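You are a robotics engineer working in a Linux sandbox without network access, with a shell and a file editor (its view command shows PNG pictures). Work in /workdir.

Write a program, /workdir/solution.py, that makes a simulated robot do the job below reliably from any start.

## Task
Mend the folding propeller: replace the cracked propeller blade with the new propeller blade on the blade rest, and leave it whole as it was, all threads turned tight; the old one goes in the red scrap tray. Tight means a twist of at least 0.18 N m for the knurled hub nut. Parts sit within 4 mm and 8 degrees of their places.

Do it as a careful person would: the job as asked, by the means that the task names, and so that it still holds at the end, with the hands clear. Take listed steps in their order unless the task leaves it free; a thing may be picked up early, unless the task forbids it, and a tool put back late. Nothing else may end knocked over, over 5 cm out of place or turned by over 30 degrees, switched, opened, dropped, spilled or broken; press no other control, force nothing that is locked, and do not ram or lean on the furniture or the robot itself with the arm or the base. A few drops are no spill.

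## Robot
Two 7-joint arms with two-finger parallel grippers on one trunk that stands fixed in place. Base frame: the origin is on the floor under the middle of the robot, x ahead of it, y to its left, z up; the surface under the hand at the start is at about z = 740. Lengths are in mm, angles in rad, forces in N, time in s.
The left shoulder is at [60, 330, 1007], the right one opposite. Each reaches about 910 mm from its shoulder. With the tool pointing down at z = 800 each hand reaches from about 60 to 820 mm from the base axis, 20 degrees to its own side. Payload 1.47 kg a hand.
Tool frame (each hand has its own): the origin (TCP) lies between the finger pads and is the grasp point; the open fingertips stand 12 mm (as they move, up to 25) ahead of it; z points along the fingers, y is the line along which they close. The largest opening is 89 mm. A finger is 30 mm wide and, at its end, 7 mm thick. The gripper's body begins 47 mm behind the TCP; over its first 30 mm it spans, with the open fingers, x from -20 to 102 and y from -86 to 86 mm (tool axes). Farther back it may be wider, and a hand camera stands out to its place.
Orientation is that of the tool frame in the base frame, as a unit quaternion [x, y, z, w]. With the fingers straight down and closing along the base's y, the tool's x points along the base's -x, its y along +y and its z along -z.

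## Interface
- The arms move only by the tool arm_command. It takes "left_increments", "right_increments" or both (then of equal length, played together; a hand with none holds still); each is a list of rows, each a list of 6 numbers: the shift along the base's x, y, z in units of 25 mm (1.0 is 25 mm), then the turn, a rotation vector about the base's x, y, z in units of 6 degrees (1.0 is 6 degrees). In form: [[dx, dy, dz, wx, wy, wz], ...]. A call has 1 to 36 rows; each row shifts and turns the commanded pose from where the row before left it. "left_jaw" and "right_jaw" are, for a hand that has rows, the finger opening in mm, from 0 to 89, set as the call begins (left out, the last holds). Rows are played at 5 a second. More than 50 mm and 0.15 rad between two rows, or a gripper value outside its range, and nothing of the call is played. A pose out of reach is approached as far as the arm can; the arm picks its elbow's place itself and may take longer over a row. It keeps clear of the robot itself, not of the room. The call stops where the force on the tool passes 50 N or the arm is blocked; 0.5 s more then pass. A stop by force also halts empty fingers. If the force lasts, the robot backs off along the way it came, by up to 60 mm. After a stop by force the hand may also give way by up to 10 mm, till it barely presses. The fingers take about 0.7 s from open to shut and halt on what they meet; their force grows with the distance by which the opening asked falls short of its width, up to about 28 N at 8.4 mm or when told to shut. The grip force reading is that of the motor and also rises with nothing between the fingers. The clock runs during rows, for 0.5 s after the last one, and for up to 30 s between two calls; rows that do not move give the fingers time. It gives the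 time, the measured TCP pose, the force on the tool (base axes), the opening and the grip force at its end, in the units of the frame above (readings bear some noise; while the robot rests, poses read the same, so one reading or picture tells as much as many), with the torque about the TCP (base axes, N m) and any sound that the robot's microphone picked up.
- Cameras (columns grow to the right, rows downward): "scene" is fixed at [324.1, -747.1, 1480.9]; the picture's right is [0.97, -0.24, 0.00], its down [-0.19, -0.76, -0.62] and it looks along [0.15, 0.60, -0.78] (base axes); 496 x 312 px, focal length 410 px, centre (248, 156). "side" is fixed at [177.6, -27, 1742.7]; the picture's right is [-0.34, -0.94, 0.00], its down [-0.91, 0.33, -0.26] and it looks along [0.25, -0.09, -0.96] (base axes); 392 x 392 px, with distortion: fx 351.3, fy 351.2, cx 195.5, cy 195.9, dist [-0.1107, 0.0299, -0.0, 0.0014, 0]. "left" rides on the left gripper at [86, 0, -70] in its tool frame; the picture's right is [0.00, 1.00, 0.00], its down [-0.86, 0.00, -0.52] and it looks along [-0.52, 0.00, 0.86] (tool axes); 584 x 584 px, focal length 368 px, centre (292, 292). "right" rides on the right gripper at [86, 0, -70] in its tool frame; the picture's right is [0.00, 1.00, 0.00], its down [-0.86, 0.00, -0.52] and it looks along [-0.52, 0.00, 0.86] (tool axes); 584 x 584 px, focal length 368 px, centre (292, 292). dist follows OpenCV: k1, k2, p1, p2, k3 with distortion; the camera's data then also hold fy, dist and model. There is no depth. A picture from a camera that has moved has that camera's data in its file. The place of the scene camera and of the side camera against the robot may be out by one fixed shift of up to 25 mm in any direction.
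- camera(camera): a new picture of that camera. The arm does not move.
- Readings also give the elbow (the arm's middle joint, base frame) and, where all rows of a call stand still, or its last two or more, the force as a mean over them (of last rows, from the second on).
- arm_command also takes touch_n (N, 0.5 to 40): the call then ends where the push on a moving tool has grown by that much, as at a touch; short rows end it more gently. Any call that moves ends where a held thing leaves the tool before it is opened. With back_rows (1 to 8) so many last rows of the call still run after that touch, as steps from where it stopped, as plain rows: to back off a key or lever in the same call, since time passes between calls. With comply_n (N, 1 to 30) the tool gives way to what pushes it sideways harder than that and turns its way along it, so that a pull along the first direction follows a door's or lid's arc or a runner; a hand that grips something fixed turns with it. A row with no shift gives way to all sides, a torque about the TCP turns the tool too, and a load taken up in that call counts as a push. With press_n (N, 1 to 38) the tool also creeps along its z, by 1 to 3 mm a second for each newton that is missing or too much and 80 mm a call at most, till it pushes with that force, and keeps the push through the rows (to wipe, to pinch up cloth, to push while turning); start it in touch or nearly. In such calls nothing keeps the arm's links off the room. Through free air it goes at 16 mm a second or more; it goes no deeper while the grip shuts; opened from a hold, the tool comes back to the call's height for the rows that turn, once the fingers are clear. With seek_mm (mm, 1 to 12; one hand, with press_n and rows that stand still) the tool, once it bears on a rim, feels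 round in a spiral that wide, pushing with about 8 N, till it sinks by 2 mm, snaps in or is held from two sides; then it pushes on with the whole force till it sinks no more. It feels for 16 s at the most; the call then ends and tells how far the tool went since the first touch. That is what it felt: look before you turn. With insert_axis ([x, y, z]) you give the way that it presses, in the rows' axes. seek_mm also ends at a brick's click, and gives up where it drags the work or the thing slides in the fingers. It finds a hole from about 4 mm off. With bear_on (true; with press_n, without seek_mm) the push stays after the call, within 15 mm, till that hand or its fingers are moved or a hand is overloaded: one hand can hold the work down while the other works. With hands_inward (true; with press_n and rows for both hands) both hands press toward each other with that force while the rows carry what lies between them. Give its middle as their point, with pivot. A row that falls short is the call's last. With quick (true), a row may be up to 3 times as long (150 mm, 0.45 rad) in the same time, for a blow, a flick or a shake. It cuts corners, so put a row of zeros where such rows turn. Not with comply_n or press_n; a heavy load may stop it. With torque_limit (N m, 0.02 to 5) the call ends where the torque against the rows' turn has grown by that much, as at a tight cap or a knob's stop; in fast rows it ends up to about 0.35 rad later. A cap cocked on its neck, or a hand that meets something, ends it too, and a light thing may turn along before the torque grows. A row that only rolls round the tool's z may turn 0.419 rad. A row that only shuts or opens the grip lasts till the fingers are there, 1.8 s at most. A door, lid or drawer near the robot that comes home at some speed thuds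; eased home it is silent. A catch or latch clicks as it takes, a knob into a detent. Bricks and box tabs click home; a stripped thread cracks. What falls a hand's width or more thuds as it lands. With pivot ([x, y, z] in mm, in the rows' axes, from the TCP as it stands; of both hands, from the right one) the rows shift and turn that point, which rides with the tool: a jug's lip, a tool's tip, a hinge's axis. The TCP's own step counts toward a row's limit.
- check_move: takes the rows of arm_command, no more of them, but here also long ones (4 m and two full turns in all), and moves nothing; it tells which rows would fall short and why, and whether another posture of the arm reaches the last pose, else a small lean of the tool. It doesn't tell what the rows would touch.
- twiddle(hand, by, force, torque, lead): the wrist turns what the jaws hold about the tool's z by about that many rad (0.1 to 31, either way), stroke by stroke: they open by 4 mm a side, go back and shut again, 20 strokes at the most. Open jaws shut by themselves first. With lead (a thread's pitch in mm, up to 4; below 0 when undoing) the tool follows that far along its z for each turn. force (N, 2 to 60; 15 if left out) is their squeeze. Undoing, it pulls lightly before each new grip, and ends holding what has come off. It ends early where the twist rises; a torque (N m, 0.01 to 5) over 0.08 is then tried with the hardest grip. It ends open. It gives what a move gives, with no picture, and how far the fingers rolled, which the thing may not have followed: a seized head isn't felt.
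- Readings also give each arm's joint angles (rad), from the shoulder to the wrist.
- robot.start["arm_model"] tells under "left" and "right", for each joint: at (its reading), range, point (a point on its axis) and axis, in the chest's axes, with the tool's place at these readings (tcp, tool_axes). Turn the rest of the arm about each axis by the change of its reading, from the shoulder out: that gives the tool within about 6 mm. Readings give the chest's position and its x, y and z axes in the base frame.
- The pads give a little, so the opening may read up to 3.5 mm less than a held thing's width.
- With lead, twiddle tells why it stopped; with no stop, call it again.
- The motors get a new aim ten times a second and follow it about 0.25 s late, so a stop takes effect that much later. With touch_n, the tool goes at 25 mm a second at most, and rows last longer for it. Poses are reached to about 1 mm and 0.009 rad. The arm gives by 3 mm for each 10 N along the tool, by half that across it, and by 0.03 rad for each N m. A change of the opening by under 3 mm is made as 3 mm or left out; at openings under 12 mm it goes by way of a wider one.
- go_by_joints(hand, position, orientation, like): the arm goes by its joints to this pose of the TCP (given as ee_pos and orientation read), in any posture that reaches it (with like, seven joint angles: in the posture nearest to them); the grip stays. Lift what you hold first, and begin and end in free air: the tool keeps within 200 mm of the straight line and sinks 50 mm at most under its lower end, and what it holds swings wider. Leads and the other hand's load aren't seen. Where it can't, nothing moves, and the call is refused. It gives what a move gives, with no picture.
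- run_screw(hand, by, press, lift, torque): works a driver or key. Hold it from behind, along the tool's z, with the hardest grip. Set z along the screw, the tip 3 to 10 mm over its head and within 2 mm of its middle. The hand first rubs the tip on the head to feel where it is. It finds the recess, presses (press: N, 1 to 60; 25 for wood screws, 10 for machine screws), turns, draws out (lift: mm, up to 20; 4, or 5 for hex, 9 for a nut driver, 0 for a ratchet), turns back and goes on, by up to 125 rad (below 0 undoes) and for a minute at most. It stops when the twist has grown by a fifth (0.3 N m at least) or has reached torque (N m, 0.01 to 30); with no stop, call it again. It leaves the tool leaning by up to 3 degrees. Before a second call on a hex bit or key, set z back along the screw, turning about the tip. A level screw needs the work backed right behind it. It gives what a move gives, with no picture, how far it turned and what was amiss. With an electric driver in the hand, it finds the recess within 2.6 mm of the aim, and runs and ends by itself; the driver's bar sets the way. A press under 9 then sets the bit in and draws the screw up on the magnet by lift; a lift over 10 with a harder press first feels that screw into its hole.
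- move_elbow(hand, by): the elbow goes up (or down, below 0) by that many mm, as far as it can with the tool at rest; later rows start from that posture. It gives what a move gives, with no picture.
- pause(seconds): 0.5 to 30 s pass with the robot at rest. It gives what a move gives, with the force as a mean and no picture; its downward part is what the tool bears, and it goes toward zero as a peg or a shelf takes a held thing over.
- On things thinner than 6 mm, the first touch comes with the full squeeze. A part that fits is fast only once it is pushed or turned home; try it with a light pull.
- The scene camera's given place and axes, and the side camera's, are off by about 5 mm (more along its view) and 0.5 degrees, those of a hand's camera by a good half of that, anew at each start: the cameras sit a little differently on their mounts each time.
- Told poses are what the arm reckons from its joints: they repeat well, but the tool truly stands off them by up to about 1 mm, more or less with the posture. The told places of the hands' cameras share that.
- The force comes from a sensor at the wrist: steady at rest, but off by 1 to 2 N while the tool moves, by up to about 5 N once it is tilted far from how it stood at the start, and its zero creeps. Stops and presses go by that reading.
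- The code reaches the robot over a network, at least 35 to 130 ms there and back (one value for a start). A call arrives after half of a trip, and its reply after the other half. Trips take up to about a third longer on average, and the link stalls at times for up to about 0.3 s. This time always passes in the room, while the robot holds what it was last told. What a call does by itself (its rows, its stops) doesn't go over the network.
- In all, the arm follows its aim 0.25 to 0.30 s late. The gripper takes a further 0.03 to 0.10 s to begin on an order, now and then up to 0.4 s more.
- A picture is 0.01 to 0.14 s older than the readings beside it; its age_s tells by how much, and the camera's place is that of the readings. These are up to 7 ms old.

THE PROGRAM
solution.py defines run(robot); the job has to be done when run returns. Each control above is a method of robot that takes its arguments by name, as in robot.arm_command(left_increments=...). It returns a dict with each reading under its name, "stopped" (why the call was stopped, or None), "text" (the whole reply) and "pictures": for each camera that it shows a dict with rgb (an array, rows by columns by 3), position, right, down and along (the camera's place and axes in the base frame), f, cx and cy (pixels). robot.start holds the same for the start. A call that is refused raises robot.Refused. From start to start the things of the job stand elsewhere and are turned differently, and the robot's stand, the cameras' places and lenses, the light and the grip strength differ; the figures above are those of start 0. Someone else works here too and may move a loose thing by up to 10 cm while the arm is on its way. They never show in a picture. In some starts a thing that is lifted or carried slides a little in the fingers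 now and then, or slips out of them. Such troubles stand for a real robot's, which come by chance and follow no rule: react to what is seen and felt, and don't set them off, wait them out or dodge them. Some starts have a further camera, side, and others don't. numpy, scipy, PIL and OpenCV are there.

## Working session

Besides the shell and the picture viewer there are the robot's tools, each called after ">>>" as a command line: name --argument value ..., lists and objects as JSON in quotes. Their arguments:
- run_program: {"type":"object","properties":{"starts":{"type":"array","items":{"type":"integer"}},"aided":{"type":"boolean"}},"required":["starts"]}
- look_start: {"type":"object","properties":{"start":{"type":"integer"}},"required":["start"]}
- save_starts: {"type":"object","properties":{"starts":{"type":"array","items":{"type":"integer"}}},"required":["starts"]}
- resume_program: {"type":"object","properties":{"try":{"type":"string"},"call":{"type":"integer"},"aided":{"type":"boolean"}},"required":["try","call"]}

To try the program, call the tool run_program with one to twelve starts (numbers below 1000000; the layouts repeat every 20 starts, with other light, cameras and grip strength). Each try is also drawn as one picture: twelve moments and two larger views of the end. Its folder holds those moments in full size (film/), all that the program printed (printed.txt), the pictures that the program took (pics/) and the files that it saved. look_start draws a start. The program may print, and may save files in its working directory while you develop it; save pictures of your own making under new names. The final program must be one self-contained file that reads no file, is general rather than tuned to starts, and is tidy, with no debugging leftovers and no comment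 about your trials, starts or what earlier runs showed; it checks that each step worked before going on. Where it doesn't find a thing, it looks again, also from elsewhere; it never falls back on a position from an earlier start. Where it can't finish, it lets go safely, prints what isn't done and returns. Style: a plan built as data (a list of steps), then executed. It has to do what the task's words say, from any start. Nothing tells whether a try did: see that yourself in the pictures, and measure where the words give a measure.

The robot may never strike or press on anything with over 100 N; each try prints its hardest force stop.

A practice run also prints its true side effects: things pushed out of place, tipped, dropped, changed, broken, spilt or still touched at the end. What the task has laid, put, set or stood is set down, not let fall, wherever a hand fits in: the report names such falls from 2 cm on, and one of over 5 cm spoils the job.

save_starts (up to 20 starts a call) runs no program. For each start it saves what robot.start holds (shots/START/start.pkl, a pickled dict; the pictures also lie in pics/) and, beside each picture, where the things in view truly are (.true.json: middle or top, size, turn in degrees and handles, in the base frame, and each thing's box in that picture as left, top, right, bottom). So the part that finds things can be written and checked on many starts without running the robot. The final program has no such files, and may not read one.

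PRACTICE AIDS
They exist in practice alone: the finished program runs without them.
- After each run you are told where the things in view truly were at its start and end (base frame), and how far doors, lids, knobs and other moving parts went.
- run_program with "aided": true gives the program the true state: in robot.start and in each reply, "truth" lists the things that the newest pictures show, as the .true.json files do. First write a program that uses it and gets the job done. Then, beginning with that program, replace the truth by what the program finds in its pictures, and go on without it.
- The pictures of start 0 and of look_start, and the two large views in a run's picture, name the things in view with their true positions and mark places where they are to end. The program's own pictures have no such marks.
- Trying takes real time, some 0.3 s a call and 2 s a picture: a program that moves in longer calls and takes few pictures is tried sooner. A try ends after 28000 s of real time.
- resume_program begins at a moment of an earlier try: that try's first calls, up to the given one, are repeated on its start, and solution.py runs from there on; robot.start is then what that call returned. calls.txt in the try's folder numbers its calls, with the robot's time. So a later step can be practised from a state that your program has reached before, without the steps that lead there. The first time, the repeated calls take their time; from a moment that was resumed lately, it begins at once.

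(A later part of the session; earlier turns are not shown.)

```bash
cd /workdir; cat dev/vis.py
```

```text
"""Mend the folding propeller: swap the cracked blade for the new one and rebuild the hub.

The right arm does the work and its hand camera does all the seeing: wire models of the parts
are fitted to the edges in its pictures. Lengths are in mm and angles in degrees. A pose is a
4 x 4 matrix. A part's frame stands at the middle of its underside (a blade's: under its eye)
with z up and x along it. The hand's frame stands at the TCP with z up the fingers, y along
their closing line and x away from the camera.
"""
import copy
import itertools
from collections import namedtuple
from dataclasses import dataclass, replace

import cv2
import numpy as np
from scipy.spatial.transform import Rotation

TABLE = 740.0
PIN_RADIUS = 27.0                            # from the shaft to each blade's pin
TOOL_TO_HAND = np.diag([-1.0, 1.0, -1.0])


# ---------------------------------------------------------------------------------- poses

def pose(x=0.0, y=0.0, z=0.0, yaw=0.0, pitch=0.0, roll=0.0):
    X = np.eye(4)
    X[:3, :3] = Rotation.from_euler('ZYX', [yaw, pitch, roll], degrees=True).as_matrix()
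    X[:3, 3] = x, y, z
    return X


def moved(X, delta):
    """X shifted by delta[:3] and turned by the rotation vector delta[3:], in its own axes."""
    step = np.eye(4)
    step[:3, :3] = Rotation.from_rotvec(np.radians(delta[3:])).as_matrix()
    step[:3, 3] = delta[:3]
    return X @ step


def apply(X, points):
    return np.asarray(points, float) @ X[:3, :3].T + X[:3, 3]


def inverse(X):
    return np.linalg.inv(X)


def yaw_of(X):
    return np.degrees(np.arctan2(X[1, 0], X[0, 0]))


def tilt_of(X):
    return np.degrees(np.arccos(np.clip(X[2, 2], -1, 1)))


def wrap(angle):
    return (angle + 180) % 360 - 180


def apart(A, B):
    """The horizontal distance between two poses."""
    return np.linalg.norm(A[:2, 3] - B[:2, 3])


def at_height(X, z):
    Y = X.copy()
    Y[2, 3] = z
    return Y


def raised(X, by):
    return at_height(X, X[2, 3] + by)


def levelled(X):
    return pose(*X[:3, 3], yaw_of(X))


def offset(A, B):
    """The delta by which A has to be moved to become B."""
    step = inverse(A) @ B
    return np.r_[step[:3, 3], np.degrees(Rotation.from_matrix(step[:3, :3]).as_rotvec())]


# --------------------------------------------------------------------------------- shapes

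def along(line, count):
    """Evenly spaced points of a polyline, each row with its tangent: x, y, z, tx, ty, tz."""
    line = np.asarray(line, float)
    length = np.r_[0, np.cumsum(np.linalg.norm(np.diff(line, axis=0), axis=1))]

    def at(s):
        return np.stack([np.interp(s, length, column) for column in line.T], axis=1)

    s = (np.arange(count) + 0.5) / count * length[-1]
    tangent = at(s + 0.4) - at(s - 0.4)
    return np.c_[at(s), tangent / np.linalg.norm(tangent, axis=1, keepdims=True)]


def oval(half_x, half_y, radius, z, count):
    """Edge points round a rectangle with rounded corners, anticlockwise."""
    angle = np.radians(np.arange(0.01, 361, 2.5))
    cos, sin = np.cos(angle), np.sin(angle)
    return along(np.c_[radius * cos + np.sign(cos) * (half_x - radius),
                       radius * sin + np.sign(sin) * (half_y - radius), np.full(len(cos), z)], count)


def circle(radius, z, count, x=0.0):
    return oval(radius, radius, radius, z, count) + [x, 0, 0, 0, 0, 0]


def facing(edges, eye, margin=0):
    """Which points of an anticlockwise outline lie on a wall that faces the eye."""
    to_eye = eye - edges[:, :3]
    return to_eye[:, 0] * edges[:, 4] - to_eye[:, 1] * edges[:, 3] > margin


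def unhidden(edges, eye, slabs):
    """The edge points not hidden by slabs, each (half_x, half_y, corner radius, bottom, top)."""
    points, hidden = edges[:, :3], np.zeros(len(edges), bool)
    for half_x, half_y, radius, bottom, top in slabs:
        low = np.maximum(bottom, points[:, 2])
        for share in (0.1, 0.5, 1.0):
            t = (low + share * (top - low) - points[:, 2]) / (eye[2] - points[:, 2])
            crossing = np.abs(points + t[:, None] * (eye - points))[:, :2]
            outside = np.maximum(crossing - [half_x - radius, half_y - radius], 0)
            hidden |= (top > points[:, 2] + 0.5) & (np.hypot(*outside.T) < radius - 0.15)
    return edges[~hidden]


def silhouette(points, eye, count):
    """The outline of a convex body with these surface points, as the eye sees it."""
    ahead = points.mean(0) - eye
    axes = np.linalg.svd(ahead[None])[2]
    seen = (points - eye) @ axes[1:].T / ((points - eye) @ ahead)[:, None]
    hull = cv2.convexHull(np.float32(seen / np.abs(seen).max() * 1000), returnPoints=False)[:, 0]
    return along(points[np.r_[hull, hull[0]]], count)


BASE_TOP = oval(80, 55, 2, 12, 100)
MOTOR = (30, 30, 30, 12, 50)
CLAMP_BOTTOM, CLAMP_TOP = oval(39, 22, 18.6, 0.5, 60), oval(39, 22, 18.6, 7.6, 60)
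CLAMP_PIN_HOLES = np.r_[circle(3.5, 7.8, 12, PIN_RADIUS), circle(3.5, 7.8, 12, -PIN_RADIUS)]
CLAMP_BOSS = np.r_[circle(18.4, 14, 36), circle(3.2, 14, 12)]
NUT_BOTTOM, NUT_TOP = circle(13, 0, 40), np.r_[circle(13, 15, 40), circle(3.25, 15, 20)]
NUT_SKIN = np.r_[NUT_BOTTOM, NUT_TOP][:, :3]
EYE_BOTTOM, EYE_TOP = circle(10.9, 0, 40), np.r_[circle(10.9, 12, 40), circle(3.15, 12, 20)]
CAP_DOME = [circle(22 * np.cos(a) ** 1.17, 22.2 + 25.3 * np.sin(a), 60)
            for a in np.radians(np.arange(0, 90, 4))]
CAP_SKIN = np.concatenate([circle(22, 0, 60)] + CAP_DOME)[:, :3]
CAP_MOUTH = circle(19.3, 0, 60)
TRAY_SKIN = np.r_[oval(119, 49.5, 10, 3, 200), oval(119.5, 50, 10, 29, 200)][:, :3]
# Sections of a blade: distance from the pin, half the width, rise of the leading edge.
AIRFOIL = np.array([[12, 6.6, 0.2], [24, 8, 0.6], [38, 11.2, 1.9], [52, 14.4, 4.3], [66, 15.5, 5.3],
                    [85, 15.4, 5.1], [115, 13.1, 3.5], [147, 10, 1.8], [160, 7.4, 1.1], [170, 2.7, 0.3]])
BLADE_RIM = np.r_[AIRFOIL * [1, -1, -1], AIRFOIL[::-1]] + [0, 0, 6]
BLADE_LINES = np.concatenate(
    [along(BLADE_RIM, 100)]
    + [along([[s, -w, 6.8 - w / 6], [s, w, 6.8 + w / 6]], 5)                 # the white stripes
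       for s, w in ((147.1, 8), (153.9, 7), (158.5, 6), (165, 4))])


def base_edges(eye):
    """The stand's foot. Its near walls mirror the table, so only the far edges are sharp."""
    return unhidden(BASE_TOP[~facing(BASE_TOP, eye, 15)], eye, [MOTOR])


def whole_stand_edges(eye):
    clamp = np.r_[CLAMP_TOP, CLAMP_PIN_HOLES] + [0, 0, 70, 0, 0, 0]
    cap = [(22, 22, 22, 78, 108), (18, 18, 18, 108, 118), (11, 11, 11, 118, 125)]
    return unhidden(np.r_[base_edges(eye), clamp], eye, cap)


def clamp_edges(eye):
    edges = np.r_[CLAMP_BOTTOM[facing(CLAMP_BOTTOM, eye)], CLAMP_TOP, CLAMP_PIN_HOLES, CLAMP_BOSS]
    return unhidden(edges, eye, [(18.4, 18.4, 18.4, 8, 14)])


def overturned_clamp_edges(eye):
    lower, upper = (edges + [0, 0, 6.2, 0, 0, 0] for edges in (CLAMP_BOTTOM, CLAMP_TOP))
    return np.r_[lower[facing(lower, eye)], upper, CLAMP_PIN_HOLES + [0, 0, 6.2, 0, 0, 0], circle(3.2, 14, 12)]


def nut_edges(eye):
    return np.r_[NUT_BOTTOM[facing(NUT_BOTTOM, eye)], NUT_TOP]


def tipped_edges(skin, face, X, eye):
    """A round part tipped over to pose X: its outline, and its lower face if that is in sight."""
    eye = apply(inverse(X), eye)
    edges = np.r_[silhouette(skin, eye, 100), face if eye[2] < -10 else face[:0]]
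    return np.c_[apply(X, edges[:, :3]), edges[:, 3:] @ X[:3, :3].T]


def fallen_cap_edges(eye):
    """The cap's dome is heavy: fallen over, it lies with the dome toward -x and its mouth well up."""
    return tipped_edges(CAP_SKIN, CAP_MOUTH, pose(z=23, pitch=-150) @ pose(z=-23.5), eye)


def fallen_nut_edges(eye):
    X = pose(z=12.5, pitch=np.copysign(90, -eye[0])) @ pose(z=-7.5)
    return tipped_edges(NUT_SKIN, np.r_[NUT_BOTTOM, circle(3.25, 0, 20)], X, eye)


def blade_edges(eye):
    if eye[2] < 6:                           # a blade looks the same from both its faces
        flip, shift = np.array([1, -1, -1] * 2), np.array([0, 0, 12, 0, 0, 0])
        return blade_edges(eye * flip[:3] + shift[:3]) * flip + shift
    bottom = EYE_BOTTOM[facing(EYE_BOTTOM, eye) & (EYE_BOTTOM[:, 0] < 7)]
    return np.r_[bottom, EYE_TOP, unhidden(BLADE_LINES, eye, [(11, 11, 11, 0, 12)])]


class Shape:
    """How a thing looks: its edges from a given eye point, its colour and its plan view."""

    def __init__(self, edges, colour, plan, level, yaws, cell):
        self.edges, self.colour = edges, colour
        self.plan = plan[:, :2]              # its outline from above
        self.level = level                   # the height at which that outline shows
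        self.yaws, self.cell = yaws, cell    # the steps of a search for it


HALF_TURN, FULL_TURN = np.arange(0, 180, 5), np.arange(0, 360, 4)
BASE = Shape(base_edges, 'blue', BASE_TOP, 12, HALF_TURN, 3)
WHOLE_STAND = Shape(whole_stand_edges, 'blue', BASE_TOP, 12, HALF_TURN, 3)
TRAY = Shape(lambda eye: silhouette(TRAY_SKIN, eye, 120), 'red', TRAY_SKIN[200:], 24, HALF_TURN, 4)
CAP = Shape(lambda eye: silhouette(CAP_SKIN, eye, 120), 'orange', CAP_SKIN[:60], 21, [0], 2)
CLAMP = Shape(clamp_edges, 'gold', CLAMP_TOP, 7.8, HALF_TURN[::2], 2)
NUT = Shape(nut_edges, 'grey', NUT_TOP[:40], 15, [0], 1)
BLADE = Shape(blade_edges, 'grey', np.r_[BLADE_RIM, EYE_TOP[5:35, :3]], 8, FULL_TURN, 2)
FALLEN_CAP = Shape(fallen_cap_edges, 'orange', fallen_cap_edges(np.array([0, 0, 1e4]))[:100], 30, FULL_TURN, 2)
FALLEN_NUT = Shape(fallen_nut_edges, 'grey', oval(7.5, 13, 1, 0, 40), 16, HALF_TURN[::2], 1)
OVERTURNED_CLAMP = Shape(overturned_clamp_edges, 'gold', CLAMP_TOP, 14, CLAMP.yaws, 2)


# ------------------------------------------------------------------------------- pictures

def fingertips(opening):
    """How far the fingertips stand under the TCP."""
    return np.interp(opening, [44, 60, 89], [25, 22, 13])


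class View:
    """A picture of the hand camera, with the hand's pose and opening when it was taken."""

    def __init__(self, picture, hand, opening, mount, tint=None):
        self.rgb = np.asarray(picture['rgb'])[..., :3].astype(np.float32)
        self.focal, self.centre = picture['f'], np.array([picture['cx'], picture['cy']]) - 0.5
        told = np.eye(4)
        told[:3, :3] = Rotation.from_matrix(
            np.c_[picture['right'], picture['down'], picture['along']]).as_matrix()
        told[:3, 3] = picture['position']
        self.camera, self.hand, self.opening = moved(told, mount), hand, opening
        upper = self.rgb[:int(0.6 * len(self.rgb)):2, ::2].reshape(-1, 3)
        pale = (upper.min(1) >= 0.65 * upper.max(1)) & (upper.sum(1) >= np.percentile(upper.sum(1), 40))
        white = np.median(upper[pale] if pale.any() else upper, axis=0) + 1     # the table's colour
        self.tint = white / white[1] if tint is None else tint
        self.white = self.tint * white[1]
        smooth = cv2.GaussianBlur(self.rgb / white[1], (0, 0), 0.8)
        self.slope = [cv2.Sobel(smooth, cv2.CV_32F, 1 - k, k, scale=1 / 8) for k in (0, 1)]

    def remounted(self, shift):
        other = copy.copy(self)
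        other.camera = moved(self.camera, shift)
        return other

    def project(self, points):
        q = apply(inverse(self.camera), points)
        return self.focal * q[:, :2] / np.maximum(q[:, 2:], 1) + self.centre

    def shows(self, points):
        """Which points lie in the picture and are not behind the fingers."""
        u, v = self.project(points).T
        rows, columns = self.rgb.shape[:2]
        inside = (u > 4) & (u < columns - 5) & (v > 4) & (v < rows - 22)
        eye = apply(inverse(self.hand), self.camera[:3, 3])
        ray = apply(inverse(self.hand), points) - eye
        t = np.minimum((15 - eye[0]) / np.maximum(ray[:, 0], 1e-6),
                       (eye[2] + fingertips(self.opening) + 1) / np.maximum(-ray[:, 2], 1e-6))
        end = eye + np.minimum(t, 1)[:, None] * ray
        return inside & ~((end[:, 0] > -16.5) & (np.abs(end[:, 1]) > self.opening / 2 - 1))

    def faces(self, X):
        """Whether the camera looks at the top or the underside of a thing at this pose."""
        eye = apply(inverse(X), self.camera[:3, 3])
        return abs(eye[2]) > 0.45 * np.linalg.norm(eye)

    def sharpness(self, pixels, normals, offsets):
        """The strength of edges across the normals, at these offsets from the pixels."""
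        where = np.float32(pixels[:, None] + offsets[None, :, None] * normals[:, None])
        du, dv = (cv2.remap(s, where[..., 0], where[..., 1], cv2.INTER_LINEAR) for s in self.slope)
        nu, nv = normals[:, 0, None, None], normals[:, 1, None, None]
        across, lengthwise = du * nu + dv * nv, dv * nu - du * nv
        return np.maximum(np.linalg.norm(across, axis=2) - 0.7 * np.linalg.norm(lengthwise, axis=2), 0)

    def sample(self, grid):
        """The colours at a grid of points, as shares of the table's, and which of them are seen."""
        points = grid.reshape(-1, 3)
        where = np.float32(self.project(points)).reshape(*grid.shape[:2], 2)
        rgb = cv2.remap(cv2.GaussianBlur(self.rgb, (0, 0), 0.7), where[..., 0], where[..., 1],
                        cv2.INTER_LINEAR, borderMode=cv2.BORDER_REPLICATE)
        return np.float32((rgb + 8) / (self.white + 8)), self.shows(points).reshape(grid.shape[:2])

    def share(self, colour, points):
        """The share of the points in view that have this colour."""
        rgb, seen = self.sample(np.asarray(points)[None])
        return (coloured(rgb, colour) & seen).sum() / max(seen.sum(), 1)


def coloured(rgb, colour):
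    light = np.log(rgb[..., 1])
    red, blue = np.log(rgb[..., 0]) - light, np.log(rgb[..., 2]) - light
    glare = (light > 0.1) | (light > -0.05) & (blue < -0.15)
    return {'blue': (blue > 0.11) & (red < -0.02) & (light < -0.5),
            'red': (red > 0.5) & (blue > -0.33 * red),
            'orange': (red > 0.43) & (red < 0.95) & (blue < -0.38 * red),
            'gold': (red > 0.05) & (red < 0.48) & (blue < -0.55) | glare,
            'grey': (abs(red) < 0.12) & (abs(blue + 0.1) < 0.21) & (light < -0.15) & (light > -1.1),
            'table': (abs(red) < 0.08) & (abs(blue + 0.06) < 0.14) & (light > -0.65)}[colour]


def plane_grid(x_range, y_range, z, cell):
    x, y = np.meshgrid(np.arange(*x_range, cell), np.arange(*y_range, cell))
    return np.dstack([x, y, np.full(x.shape, z)]).astype(float)


def edge_field(rgb):
    """Edge strength from 0 to 1, as a vector at twice the angle of the edge's normal."""
    smooth = cv2.GaussianBlur(rgb, (0, 0), 0.7)
    dx, dy = (cv2.Sobel(smooth, cv2.CV_32F, 1 - k, k, scale=1 / 8) for k in (0, 1))
    energy = (dx * dx + dy * dy).sum(2)
    field = np.dstack([(dx * dx - dy * dy).sum(2), 2 * (dx * dy).sum(2)])
    return field / (energy + 0.002)[..., None]


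def match_edges(shape, X, view, reach):
    """Pair the shape's edge points with the picture's edges up to reach pixels away.

    Returns the edge points in view, their places in the camera's frame, their normals in the picture,
    the distances to the edges found, and those edges' strength from 0 to 1.
    """
    edges = shape.edges(apply(inverse(X), view.camera[:3, 3]))
    edges = edges[view.shows(apply(X, edges[:, :3]))]
    if len(edges) < 5:
        return None
    points = apply(X, edges[:, :3])
    pixels = view.project(points)
    tangent = view.project(apply(X, edges[:, :3] + 0.2 * edges[:, 3:])) - pixels
    normals = tangent[:, ::-1] * [1, -1] / (np.linalg.norm(tangent, axis=1, keepdims=True) + 1e-9)
    offsets = np.arange(-reach - 1, reach + 1.1, 0.5)
    profile = view.sharpness(pixels, normals, offsets)
    middle = profile[:, 2:-2]
    strength = middle / (middle + 0.02) * (middle >= profile[:, 1:-3]) * (middle > profile[:, 3:-1])
    row, best = np.arange(len(edges)), (strength * np.exp(-0.5 * (offsets[2:-2] / reach) ** 2)).argmax(1)
    before, peak, after = (profile[row, best + k] for k in (0, 2, 4))
    fraction = np.clip(0.5 * (before - after) / np.minimum(before - 2 * peak + after, -1e-6), -0.5, 0.5)
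    return (edges, apply(inverse(view.camera), points), normals, offsets[best + 2] + fraction,
            strength[row, best])


def adjust(shape, views, guess, spreads, start, reach):
    """Least squares on the edges. Returns how far the shape and the camera are off their guesses.

    Both are given as shifts and turns in their own axes, twelve numbers in all. The spreads say
    how far each number is expected to go; a spread of 0 holds it fixed.
    """
    spreads, delta = np.array(spreads, float), np.array(start, float)
    free = spreads > 0
    for r in [r for r in (16, 13, 10, 7, 5, 4, 3) if r <= reach] + [2, 2, 1.5, 1.5]:
        X = moved(guess, delta[:6])
        normal = np.diag(spreads[free] ** -2)
        pull = -normal @ delta[free]
        for view in views:
            view = view.remounted(delta[6:])
            matches = match_edges(shape, X, view, r)
            if matches is None:
                continue
            edges, q, normals, miss, strength = matches
            push = view.focal / q[:, 2:] * np.c_[normals, -(normals * q[:, :2]).sum(1) / q[:, 2]]
            own = push @ (inverse(view.camera) @ X)[:3, :3]
            J = np.c_[own, np.radians(np.cross(edges[:, :3], own)), -push, -np.radians(np.cross(q, push))][:, free]
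            weight = strength ** 2 / (1 + (2 * miss / r) ** 2) / max(0.6, 0.3 * r) ** 2
            normal += J.T @ (weight[:, None] * J)
            pull += J.T @ (weight * miss)
        delta[free] += np.linalg.solve(normal, pull)
    return delta


def fit(shape, views, guess, spread, rounds=1, needed=0.6):
    """The shape's pose near guess that suits the views best, and the support for it.

    Each of the rounds tries again from starts all round the best pose so far.
    """
    spreads = np.r_[spread, np.zeros(6)]

    def attempt(start):
        delta = adjust(shape, views, guess, spreads, start, 10)
        return np.mean([support(shape, moved(guess, delta[:6]), view, needed) for view in views]), delta

    score, delta = attempt(np.zeros(12))
    for _ in range(rounds):
        if score > 0.85:
            break
        steps = [sign * 1.5 * step for step in np.diag(spreads)[spreads > 1] for sign in (1, -1)]
        score, delta = max([(score, delta)] + [attempt(delta + step) for step in steps], key=lambda a: a[0])
    return moved(guess, delta[:6]), score


def support(shape, X, view, needed=0.6):
    """From 0 to 1: how well the picture's edges bear out the shape at this pose.

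    Lengthwise and crosswise edges count alike, and each kind is marked down where less than the
    needed share of it is in view.
    """
    matches = match_edges(shape, X, view, 2)
    if matches is None:
        return 0.0
    seen, _, _, miss, strength = matches
    borne_out = np.minimum(1.6 * strength, 1) * np.exp(-miss ** 2 / 2)
    every = shape.edges(apply(inverse(X), view.camera[:3, 3]))
    kinds = [[(abs(edges[:, 3]) > abs(edges[:, 4])) == lengthwise for edges in (seen, every)]
             for lengthwise in (True, False)]
    return float(np.mean([borne_out[some].sum() / max(some.sum(), needed * whole.sum(), 1)
                          for some, whole in kinds]))


def flat(points, z):
    return np.c_[points[:, :2], np.full(len(points), z)]


def colour_share(shape, X, view):
    """How much of the shape's inside has its colour."""
    middle = shape.plan.mean(0)
    inside = np.concatenate([middle + k * (shape.plan - middle) for k in (0.6, 0.8)])
    return view.share(shape.colour, apply(X, flat(inside, shape.level)))


def candidates(shape, view, z, count=4):
    """The likeliest level poses of the shape round the hand, standing at height z."""
    middle, radius = view.hand[:2, 3], 40 + 0.85 * (view.hand[2, 3] - TABLE)
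    cell, centre = shape.cell, (shape.plan.max(0) + shape.plan.min(0)) / 2
    half = int(np.linalg.norm(shape.plan - centre, axis=1).max() / cell) + 6
    span = radius + half * cell + np.linalg.norm(centre)
    grid = plane_grid(middle[0] + np.array([-span, span]), middle[1] + np.array([-span, span]),
                      z + shape.level, cell)
    rgb, seen = view.sample(grid)
    layers = np.float32(np.dstack([edge_field(rgb), coloured(rgb, shape.colour)]) * seen[..., None])
    layers = cv2.GaussianBlur(layers, (0, 0), 0.8)
    edges = shape.edges(np.array([0.01, 0.02, 1e4]))
    best, best_yaw = np.full(grid.shape[:2], -1.0), np.zeros(grid.shape[:2])
    for yaw in shape.yaws:
        turn = pose(yaw=yaw)[:2, :2]
        body = np.zeros((2 * half + 1,) * 2, np.float32)
        cv2.fillPoly(body, [np.int32(np.round((shape.plan - centre) @ turn.T / cell)) + half], 1)
        fringe = cv2.dilate(body, np.ones((9, 9))) - body
        template = np.zeros(body.shape + (3,), np.float32)
        template[..., 2] = 0.6 * (body / body.sum() - 0.7 * fringe / fringe.sum())
        column, row = np.int32(np.round((edges[:, :2] - centre) @ turn.T / cell)).T + half
        angle = 2 * (np.arctan2(edges[:, 4], edges[:, 3]) + np.radians(yaw + 90))
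        np.add.at(template, (row, column), np.c_[np.cos(angle), np.sin(angle), 0 * angle] / len(edges))
        score = cv2.matchTemplate(layers, template, cv2.TM_CCORR)
        score = np.pad(score, half, constant_values=-1)
        best_yaw[score > best] = yaw
        best = np.maximum(best, score)
    found = []
    while len(found) < count and best.max() > 0.15:
        row, column = np.unravel_index(best.argmax(), best.shape)
        found.append(pose(*grid[row, column, :2], z, best_yaw[row, column]) @ pose(*-centre))
        cv2.circle(best, (int(column), int(row)), max(half // 3, 4), -1.0, -1)
    return found


def tumbles(shape, view):
    """Rough poses of the shape in the view: lying on the table, or higher up, aslant or on edge."""
    eye = view.camera[:3, 3]

    def lifted(point, by):
        return point + (eye - point) * by / (eye[2] - point[2])

    if shape is FALLEN_NUT:                  # from afar it is just a spot of the nut's size
        return [X @ pose(yaw=turn) for X in candidates(NUT, view, TABLE, 12) for turn in (0, 45, 90, 135)]
    if shape is not BLADE:
        turns = (0, -50, 50) if shape is FALLEN_CAP else (0,)
        return [pose(*lifted(X[:3, 3], by), yaw_of(X) + turn) for z in (TABLE + 15, TABLE + 75)
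                for X in candidates(shape, view, z) for by in (-15, 0, 15, 30) for turn in turns]
    poses = []
    for X, rises in itertools.product(candidates(shape, view, TABLE + 4),
                                      ((0, 0), (12, 0), (0, 25), (35, 0), (65, 0), (55, 45))):
        root, tip = map(lifted, apply(X, [[0, 0, 6], [170, 0, 6]]), rises)
        dx, dy, dz = tip - root
        yaw, pitch = np.degrees(np.arctan2([dy, -dz], [dx, np.hypot(dx, dy)]))
        poses += [pose(*(root + tip) / 2, yaw, pitch, roll) @ pose(-85, 0, -6) for roll in (0, -45, 45, 90)]
    return poses


class TableMap:
    """How far each place on the table is from the nearest thing or edge, as the views show it."""
    CELL, X_RANGE, Y_RANGE = 4, (100, 900), (-780, 500)

    def __init__(self, views):
        self.grid = plane_grid(self.X_RANGE, self.Y_RANGE, TABLE, self.CELL)
        taken, known = np.zeros(self.grid.shape[:2], bool), np.zeros(self.grid.shape[:2], bool)
        for view in views:
            rgb, seen = view.sample(self.grid)
            smooth = np.linalg.norm(edge_field(rgb), axis=2) < 0.55
            taken |= seen & ~(smooth & coloured(rgb, 'table'))
            known |= seen
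        _, labels, stats, _ = cv2.connectedComponentsWithStats(np.uint8(taken | ~known))
        free = (labels == 0) | (stats[labels, cv2.CC_STAT_AREA] < 8)
        self.room = self.CELL * cv2.distanceTransform(np.pad(np.uint8(free), 1), cv2.DIST_L2, 5)[1:-1, 1:-1]

    def clearance(self, points):
        cells = np.int32(np.round((points[..., :2] - self.grid[0, 0, :2]) / self.CELL))
        return self.room[np.clip(cells[..., 1], 0, len(self.room) - 1),
                         np.clip(cells[..., 0], 0, self.room.shape[1] - 1)]
```

```bash
cd /workdir; cat dev/hook.py dev/mk.sh dev/mkresume.py dev/lg.sh dev/chk.sh dev/drophook.py; ls runs | tail -30
```

```text
# ---- development logging
import pickle as _pk, sys as _sys, time as _time, builtins as _b, traceback as _tb
_LOG = open('log.txt', 'w'); np.set_printoptions(precision=2, suppress=True, linewidth=200)
def _log(*a): _LOG.write(' '.join(str(x) for x in a) + '\n'); _LOG.flush()
def print(*a): _log('PRINT', *a); _b.print(*a)
def _e6(X): return np.r_[X[:3, 3], Rotation.from_matrix(X[:3, :3]).as_euler('ZYX', degrees=True)[::-1]].round(1)
_N = {id(v): k for k, v in list(globals().items()) if isinstance(v, Shape)}
_S = dict(n=0, pic=0, truth=None)
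_call = Arm.call
def _c(self, control, **a):
    _S['n'] += 1; self.reading['stopped'] = None
    try: return _call(self, control, **a)
    finally:
        r = self.reading; f = _sys._getframe(1); names = []
        while f and f.f_code.co_name != 'carry_out':
            if not f.f_code.co_name.startswith('_') and f.f_code.co_name != 'play': names.append(f.f_code.co_name)
            f = f.f_back
        known = ('t:', 'left_', 'right_', 'chest', 'left joints', 'right joints', 'stops so', 'stopped', 'truth')
        extra = ' | '.join(l for l in r['text'].split('\n') if l and not l.startswith(known))[:300] if control != 'camera' else ''
        _log(f"{_S['n']:3d} {'<'.join(names[:4]):44s} t={r['t']:.0f} {_e6(self.hand)} F={r['right_contact_force']} w={r['right_width']} j3={r['right_joint angles'][2]:.1f} j7={np.degrees(r['right_joint angles'][6]):.0f}", (r.get('stopped') or '')[:130], extra)
Arm.call = _c
_look = Arm.look
def _l(self):
    v = _look(self); _S['pic'] += 1; v.n = _S['pic']; p = dict(self.reading['pictures']['right'])
    p.update(truth=self.reading.get('truth'), right_pos=self.reading['right_ee_pos'], right_quat=self.reading['right_orientation'], right_width=self.opening, mount=self.mount, tint=self.tint)
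    _S['truth'] = p['truth']
    _pk.dump(p, open(f'v_{v.n:03d}.pkl', 'wb')); _log('    PIC', v.n); return v
Arm.look = _l
_fit = fit
def fit(shape, views, guess, spread, rounds=1, needed=0.6):
    X, s = _fit(shape, views, guess, spread, rounds, needed); who = _sys._getframe(1); nm = who.f_code.co_name
    _log(f'    FIT {_N[id(shape)]} {nm} pic{views[0].n} s={s:.2f} col={colour_share(shape, X, views[0]):.2f} X={_e6(X)} d={offset(guess, X).round(1)}'); return X, s
_mg = Job.measure_grip
def _m(self, part, view): _mg(self, part, view); _log('    GRIP', part.name, _e6(part.grip))
Job.measure_grip = _m
_co = carry_out
def carry_out(job, step):
    t = _time.process_time(); _log('==', step.words); ok = _co(job, step)
    _log('== done', ok, f'cpu {_time.process_time() - t:.1f}', *(('mount', job.arm.mount, 'stand', _e6(job.stand)) if 'find the prop' in step.words and ok else ())); return ok
_run = run
def run(robot):
    try: _run(robot)
    except Exception: _log(_tb.format_exc()); raise
#!/bin/bash
cd /workdir; if [ "$1" = final ]; then cat dev/vis.py dev/ctl.py > solution.py; else cat dev/vis.py dev/ctl.py dev/hook.py > solution.py; fi; python -m py_compile solution.py && wc -l solution.py; rm -rf __pycache__
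# mkresume.py RUN CALL 'step words' [lost part]: append a hook to solution.py that takes the job up at that step
import sys,re,pickle,base64,zlib
exec(open('/workdir/dev/u0.py').read().split("if __name__")[0])
d,call,step=sys.argv[1:4]; lost=sys.argv[4:] 
L=[]
for l in open(d+'/log.txt'):
    m=re.match(r'\s*(\d+) \w',l)
    if m and int(m[1])>int(call): break
    L.append(l)
txt=''.join(L); six=lambda s:X6(*map(float,s.split()))
S=six(re.search(r'== done.*stand \[(.*?)\]',txt)[1])
tr=max(re.findall(r'FIT TRAY spot pic(\d+) s=(\S+) col=\S+ X=\[(.*?)\]',txt),key=lambda t:(int(t[0]),float(t[1])))
places={}; cur=None
for l in L:
    if l.startswith('== ') and not l.startswith('== done'): cur=l
    m=re.match(r'\s+FIT (CAP|NUT|CLAMP|BLADE) look_closely pic\d+ s=(\S+) col=\S+ X=\[(.*?)\]',l)
    if m and float(m[2])>0.6: places[{'BLADE':'old' if 'cracked' in cur else 'other' if 'other' in cur or 'room' in cur else 'new'}.get(m[1],m[1].lower())]=six(m[3]).tolist()
v=load(d,15); over=[load(d,n,v.mount) for n in (1,2,3)]
room=base64.b64encode(zlib.compress(pickle.dumps(TableMap(over).room))).decode()
open('solution.py','a').write(f'''
import base64 as _b64, zlib as _z
_mp = make_plan
def make_plan(job):
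    job.stand, job.tray = np.array({S.tolist()}), turned_like(np.array({six(tr[2]).tolist()}), -90)
    job.arm.mount, job.arm.tint = np.array({v.mount.tolist()}), np.array({v.tint.tolist()})
    job.table = TableMap([]); job.table.room = _pk.loads(_z.decompress(_b64.b64decode("{room}")))
    for p in job.parts: p.place = job.stand @ p.seat
    for k, X in {places}.items(): getattr(job, k).place = np.array(X)
    for k in {lost}: getattr(job, k).place = None
    plan = _mp(job); k = [n for n, s in enumerate(plan) if "{step}" in s.words][0]
    return plan[k:k + 1] + plan[-1:]
''')
#!/bin/bash
# lg.sh run pattern lines
grep -v 'FIT [A-Z]* <gen\|look<look\|look<take' $1/log.txt | awk -v p="$2" '$0~p{f=1} f' | sed 's/stopped in row [0-9]* (right hand)://; s/; the commanded.*//; s/  */ /g' | cut -c1-${4:-170} | head -${3:-50}
#!/bin/bash
# chk.sh NNN : what each try printed
for d in runs/$1_*; do echo "$d: $(sed 's/While trying to //' $d/printed.txt | uniq -c | tr -s ' ' | tr '\n' '|' | cut -c1-400)"; done

# ---- development: let go of things on purpose, to exercise the recovery
_D = dict(part=None, left=None, rng=None, done={})
_play = Arm.play
def _p(self, rows, side='right', **o):
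    if _D['rng'] is None: _D['rng'] = np.random.default_rng(int(self.robot.start['pictures']['right']['rgb'].sum()) % 100000)
    if self.held is not _D['part']:
        _D['part'], _D['left'] = self.held, None
        if self.held:
            n = _D['done'].get(self.held.name, 0); rng = _D['rng']
            if rng.random() < _CHANCE.get(self.held.name, 0) and n < 1:
                _D['left'] = rng.uniform(25, 130) if rng.random() < 0.7 else rng.uniform(130, 400)
    if _D['left'] is not None:
        d = np.cumsum(25 * np.linalg.norm(np.array(rows)[:, :3], axis=1))
        if d[-1] < _D['left']: _D['left'] -= d[-1]
        else:
            k = int(np.argmax(d >= _D['left'])); _D['left'] = None; name = self.held.name
            _D['done'][name] = 1
            if k:
                st = _play(self, rows[:k], side, **o)
                if st: return st
            _log('DROP', name, _e6(self.hand)); _b.print('DROP', name, _e6(self.hand)[:3])
            _play(self, rows[k:k + 2] + [STILL], side, right_jaw=self.opening + 7)
            _play(self, [STILL] * 3, side, right_jaw=0)
            return 'x'
    return _play(self, rows, side, **o)
Arm.play = _p
_CHANCE = {'spinner cap': 0.3, 'hub nut': 0.3, 'blade clamp': 0.3, 'cracked blade': 0.8, 'new blade': 0.4}
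038_start204
038_start208
038_start209
038_start210
038_start211
038_start212
038_start213
039_start204
039_start213
039_start214
039_start215
039_start216
039_start217
039_start63
039_start64
040_start63
041_start216
042_start213
043_start122
043_start123
043_start124
043_start125
043_start126
043_start127
043_start128
043_start129
043_start130
043_start131
043_start132
043_start133
```

```bash
cd /workdir; dev/mk.sh
```

```text
1488 solution.py
```

>>> run_program --starts '[133,126,130,132]' --aided true

```text
start 133: the program ran to its end; ended at 803 s after 239 calls; force stops 0; side effects: none; picture: runs/044_start133/film.png
truly, at the start (base frame, mm): motor stand middle [425.0, -21.0, 795.0], turned -92.0 degrees; propeller blade middle [244.0, -334.0, 750.0], turned -121.0 degrees; propeller blade middle [428.0, 86.0, 804.0], turned 88.0 degrees; blade clamp middle [425.0, -21.0, 817.0], turned -92.0 degrees; spinner cap middle [425.0, -21.0, 842.0], turned -92.0 degrees; cracked propeller blade middle [422.0, -127.0, 804.0], turned -92.0 degrees; red scrap tray top [284.0, 134.0, 744.0], turned -87.0 degrees; red scrap tray middle [284.0, 134.0, 755.0], turned -87.0 degrees; chequered cloth middle [738.0, 169.0, 768.0], its own corners [[625.0, 227.0, 747.0], [640.0, 149.0, 743.0], [801.0, 46.0, 749.0], [891.0, 163.0, 756.0]], 20% lying open; leaflet middle [739.0, -193.0, 873.0], turned -85.0 degrees; blade rest middle [268.0, -425.0, 751.0], turned -95.0 degrees; top plate middle [532.0, 495.0, 764.0], turned -90.0 degrees
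truly, at the end (base frame, mm): motor stand middle [425.0, -21.0, 795.0], turned -92.0 degrees; propeller blade middle [422.0, -127.0, 804.0], turned -91.0 degrees; propeller blade middle [428.0, 85.0, 804.0], turned 88.0 degrees; blade clamp middle [426.0, -20.0, 817.0], turned -92.0 degrees; spinner cap middle [425.0, -21.0, 842.0], turned -99.0 degrees; cracked propeller blade middle [284.0, 132.0, 748.0], turned -87.0 degrees; red scrap tray top [284.0, 134.0, 744.0], turned -87.0 degrees; red scrap tray middle [284.0, 134.0, 755.0], turned -87.0 degrees; leaflet middle [739.0, -193.0, 873.0], turned -85.0 degrees; chequered cloth middle [738.0, 169.0, 768.0], its own corners [[625.0, 227.0, 747.0], [640.0, 149.0, 743.0], [801.0, 46.0, 749.0], [891.0, 163.0, 756.0]], 20% lying open
The propeller is mended, and the cracked blade is in the scrap tray.

start 126: the program ran to its end; ended at 787 s after 227 calls; force stops 0; side effects: none; picture: runs/044_start126/film.png
truly, at the start (base frame, mm): motor stand middle [598.0, -174.0, 795.0], turned -103.0 degrees; propeller blade middle [348.0, -337.0, 744.0], turned -120.0 degrees; propeller blade middle [622.0, -70.0, 804.0], turned 77.0 degrees; blade clamp middle [598.0, -174.0, 817.0], turned -103.0 degrees; spinner cap middle [598.0, -174.0, 842.0], turned -103.0 degrees; cracked propeller blade middle [573.0, -278.0, 804.0], turned -103.0 degrees; red scrap tray top [388.0, 74.0, 744.0], turned -90.0 degrees; red scrap tray middle [388.0, 74.0, 755.0], turned -90.0 degrees; blade rest middle [400.0, -463.0, 751.0], turned -115.0 degrees; leaflet middle [817.0, -291.0, 873.0], turned -96.0 degrees
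truly, at the end (base frame, mm): motor stand middle [598.0, -174.0, 795.0], turned -103.0 degrees; propeller blade middle [574.0, -278.0, 804.0], turned -103.0 degrees; propeller blade middle [622.0, -71.0, 804.0], turned 77.0 degrees; blade clamp middle [598.0, -174.0, 817.0], turned -103.0 degrees; spinner cap middle [598.0, -174.0, 842.0], turned -104.0 degrees; cracked propeller blade middle [384.0, 62.0, 748.0], turned -93.0 degrees; red scrap tray top [388.0, 74.0, 744.0], turned -90.0 degrees; leaflet middle [817.0, -291.0, 873.0], turned -96.0 degrees; red scrap tray middle [388.0, 74.0, 755.0], turned -90.0 degrees; blade rest middle [400.0, -463.0, 751.0], turned -115.0 degrees
The propeller is mended, and the cracked blade is in the scrap tray.

start 130: the program ran to its end; ended at 776 s after 239 calls; force stops 0; side effects: none; picture: runs/044_start130/film.png
truly, at the start (base frame, mm): motor stand middle [463.0, -144.0, 795.0], turned -105.0 degrees; propeller blade middle [286.0, -312.0, 753.0], turned -118.0 degrees; propeller blade middle [490.0, -41.0, 804.0], turned 75.0 degrees; blade clamp middle [463.0, -144.0, 817.0], turned -105.0 degrees; spinner cap middle [463.0, -144.0, 842.0], turned -105.0 degrees; cracked propeller blade middle [436.0, -247.0, 804.0], turned -105.0 degrees; red scrap tray top [289.0, 285.0, 744.0], turned -99.0 degrees; red scrap tray middle [289.0, 285.0, 755.0], turned -99.0 degrees; blade rest middle [283.0, -316.0, 751.0], turned -119.0 degrees; chequered cloth middle [738.0, 319.0, 768.0], its own corners [[625.0, 377.0, 747.0], [640.0, 299.0, 743.0], [801.0, 196.0, 749.0], [891.0, 313.0, 756.0]], 20% lying open; leaflet middle [739.0, -127.0, 873.0], turned -105.0 degrees
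truly, at the end (base frame, mm): motor stand middle [463.0, -144.0, 795.0], turned -105.0 degrees; propeller blade middle [437.0, -247.0, 804.0], turned -104.0 degrees; propeller blade middle [490.0, -41.0, 804.0], turned 75.0 degrees; blade clamp middle [464.0, -144.0, 817.0], turned -105.0 degrees; spinner cap middle [463.0, -144.0, 842.0], turned -114.0 degrees; cracked propeller blade middle [286.0, 298.0, 748.0], turned 85.0 degrees; red scrap tray top [289.0, 285.0, 744.0], turned -99.0 degrees; leaflet middle [739.0, -127.0, 873.0], turned -105.0 degrees; blade rest middle [284.0, -317.0, 751.0], turned -119.0 degrees
The propeller is mended, and the cracked blade is in the scrap tray.

start 132: the program ran to its end; ended at 742 s after 221 calls; force stops 0; side effects: none; picture: runs/044_start132/film.png
truly, at the start (base frame, mm): motor stand middle [509.0, -262.0, 795.0], turned -81.0 degrees; propeller blade middle [371.0, -368.0, 753.0], turned -97.0 degrees; propeller blade middle [494.0, -157.0, 804.0], turned 98.0 degrees; blade clamp middle [509.0, -262.0, 817.0], turned -81.0 degrees; spinner cap middle [509.0, -262.0, 842.0], turned -81.0 degrees; cracked propeller blade middle [525.0, -367.0, 804.0], turned -81.0 degrees; red scrap tray top [332.0, 150.0, 744.0], turned -101.0 degrees; red scrap tray middle [332.0, 150.0, 755.0], turned -101.0 degrees; blade rest middle [370.0, -374.0, 751.0], turned -98.0 degrees; leaflet middle [752.0, -235.0, 873.0], turned -90.0 degrees
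truly, at the end (base frame, mm): motor stand middle [509.0, -262.0, 795.0], turned -81.0 degrees; propeller blade middle [526.0, -367.0, 804.0], turned -81.0 degrees; propeller blade middle [494.0, -157.0, 804.0], turned 99.0 degrees; blade clamp middle [510.0, -262.0, 817.0], turned -82.0 degrees; spinner cap middle [509.0, -262.0, 842.0], turned -82.0 degrees; cracked propeller blade middle [330.0, 139.0, 748.0], turned -101.0 degrees; red scrap tray top [332.0, 150.0, 744.0], turned -101.0 degrees; leaflet middle [752.0, -235.0, 873.0], turned -90.0 degrees; blade rest middle [369.0, -373.0, 751.0], turned -98.0 degrees
The propeller is mended, and the cracked blade is in the scrap tray.
```

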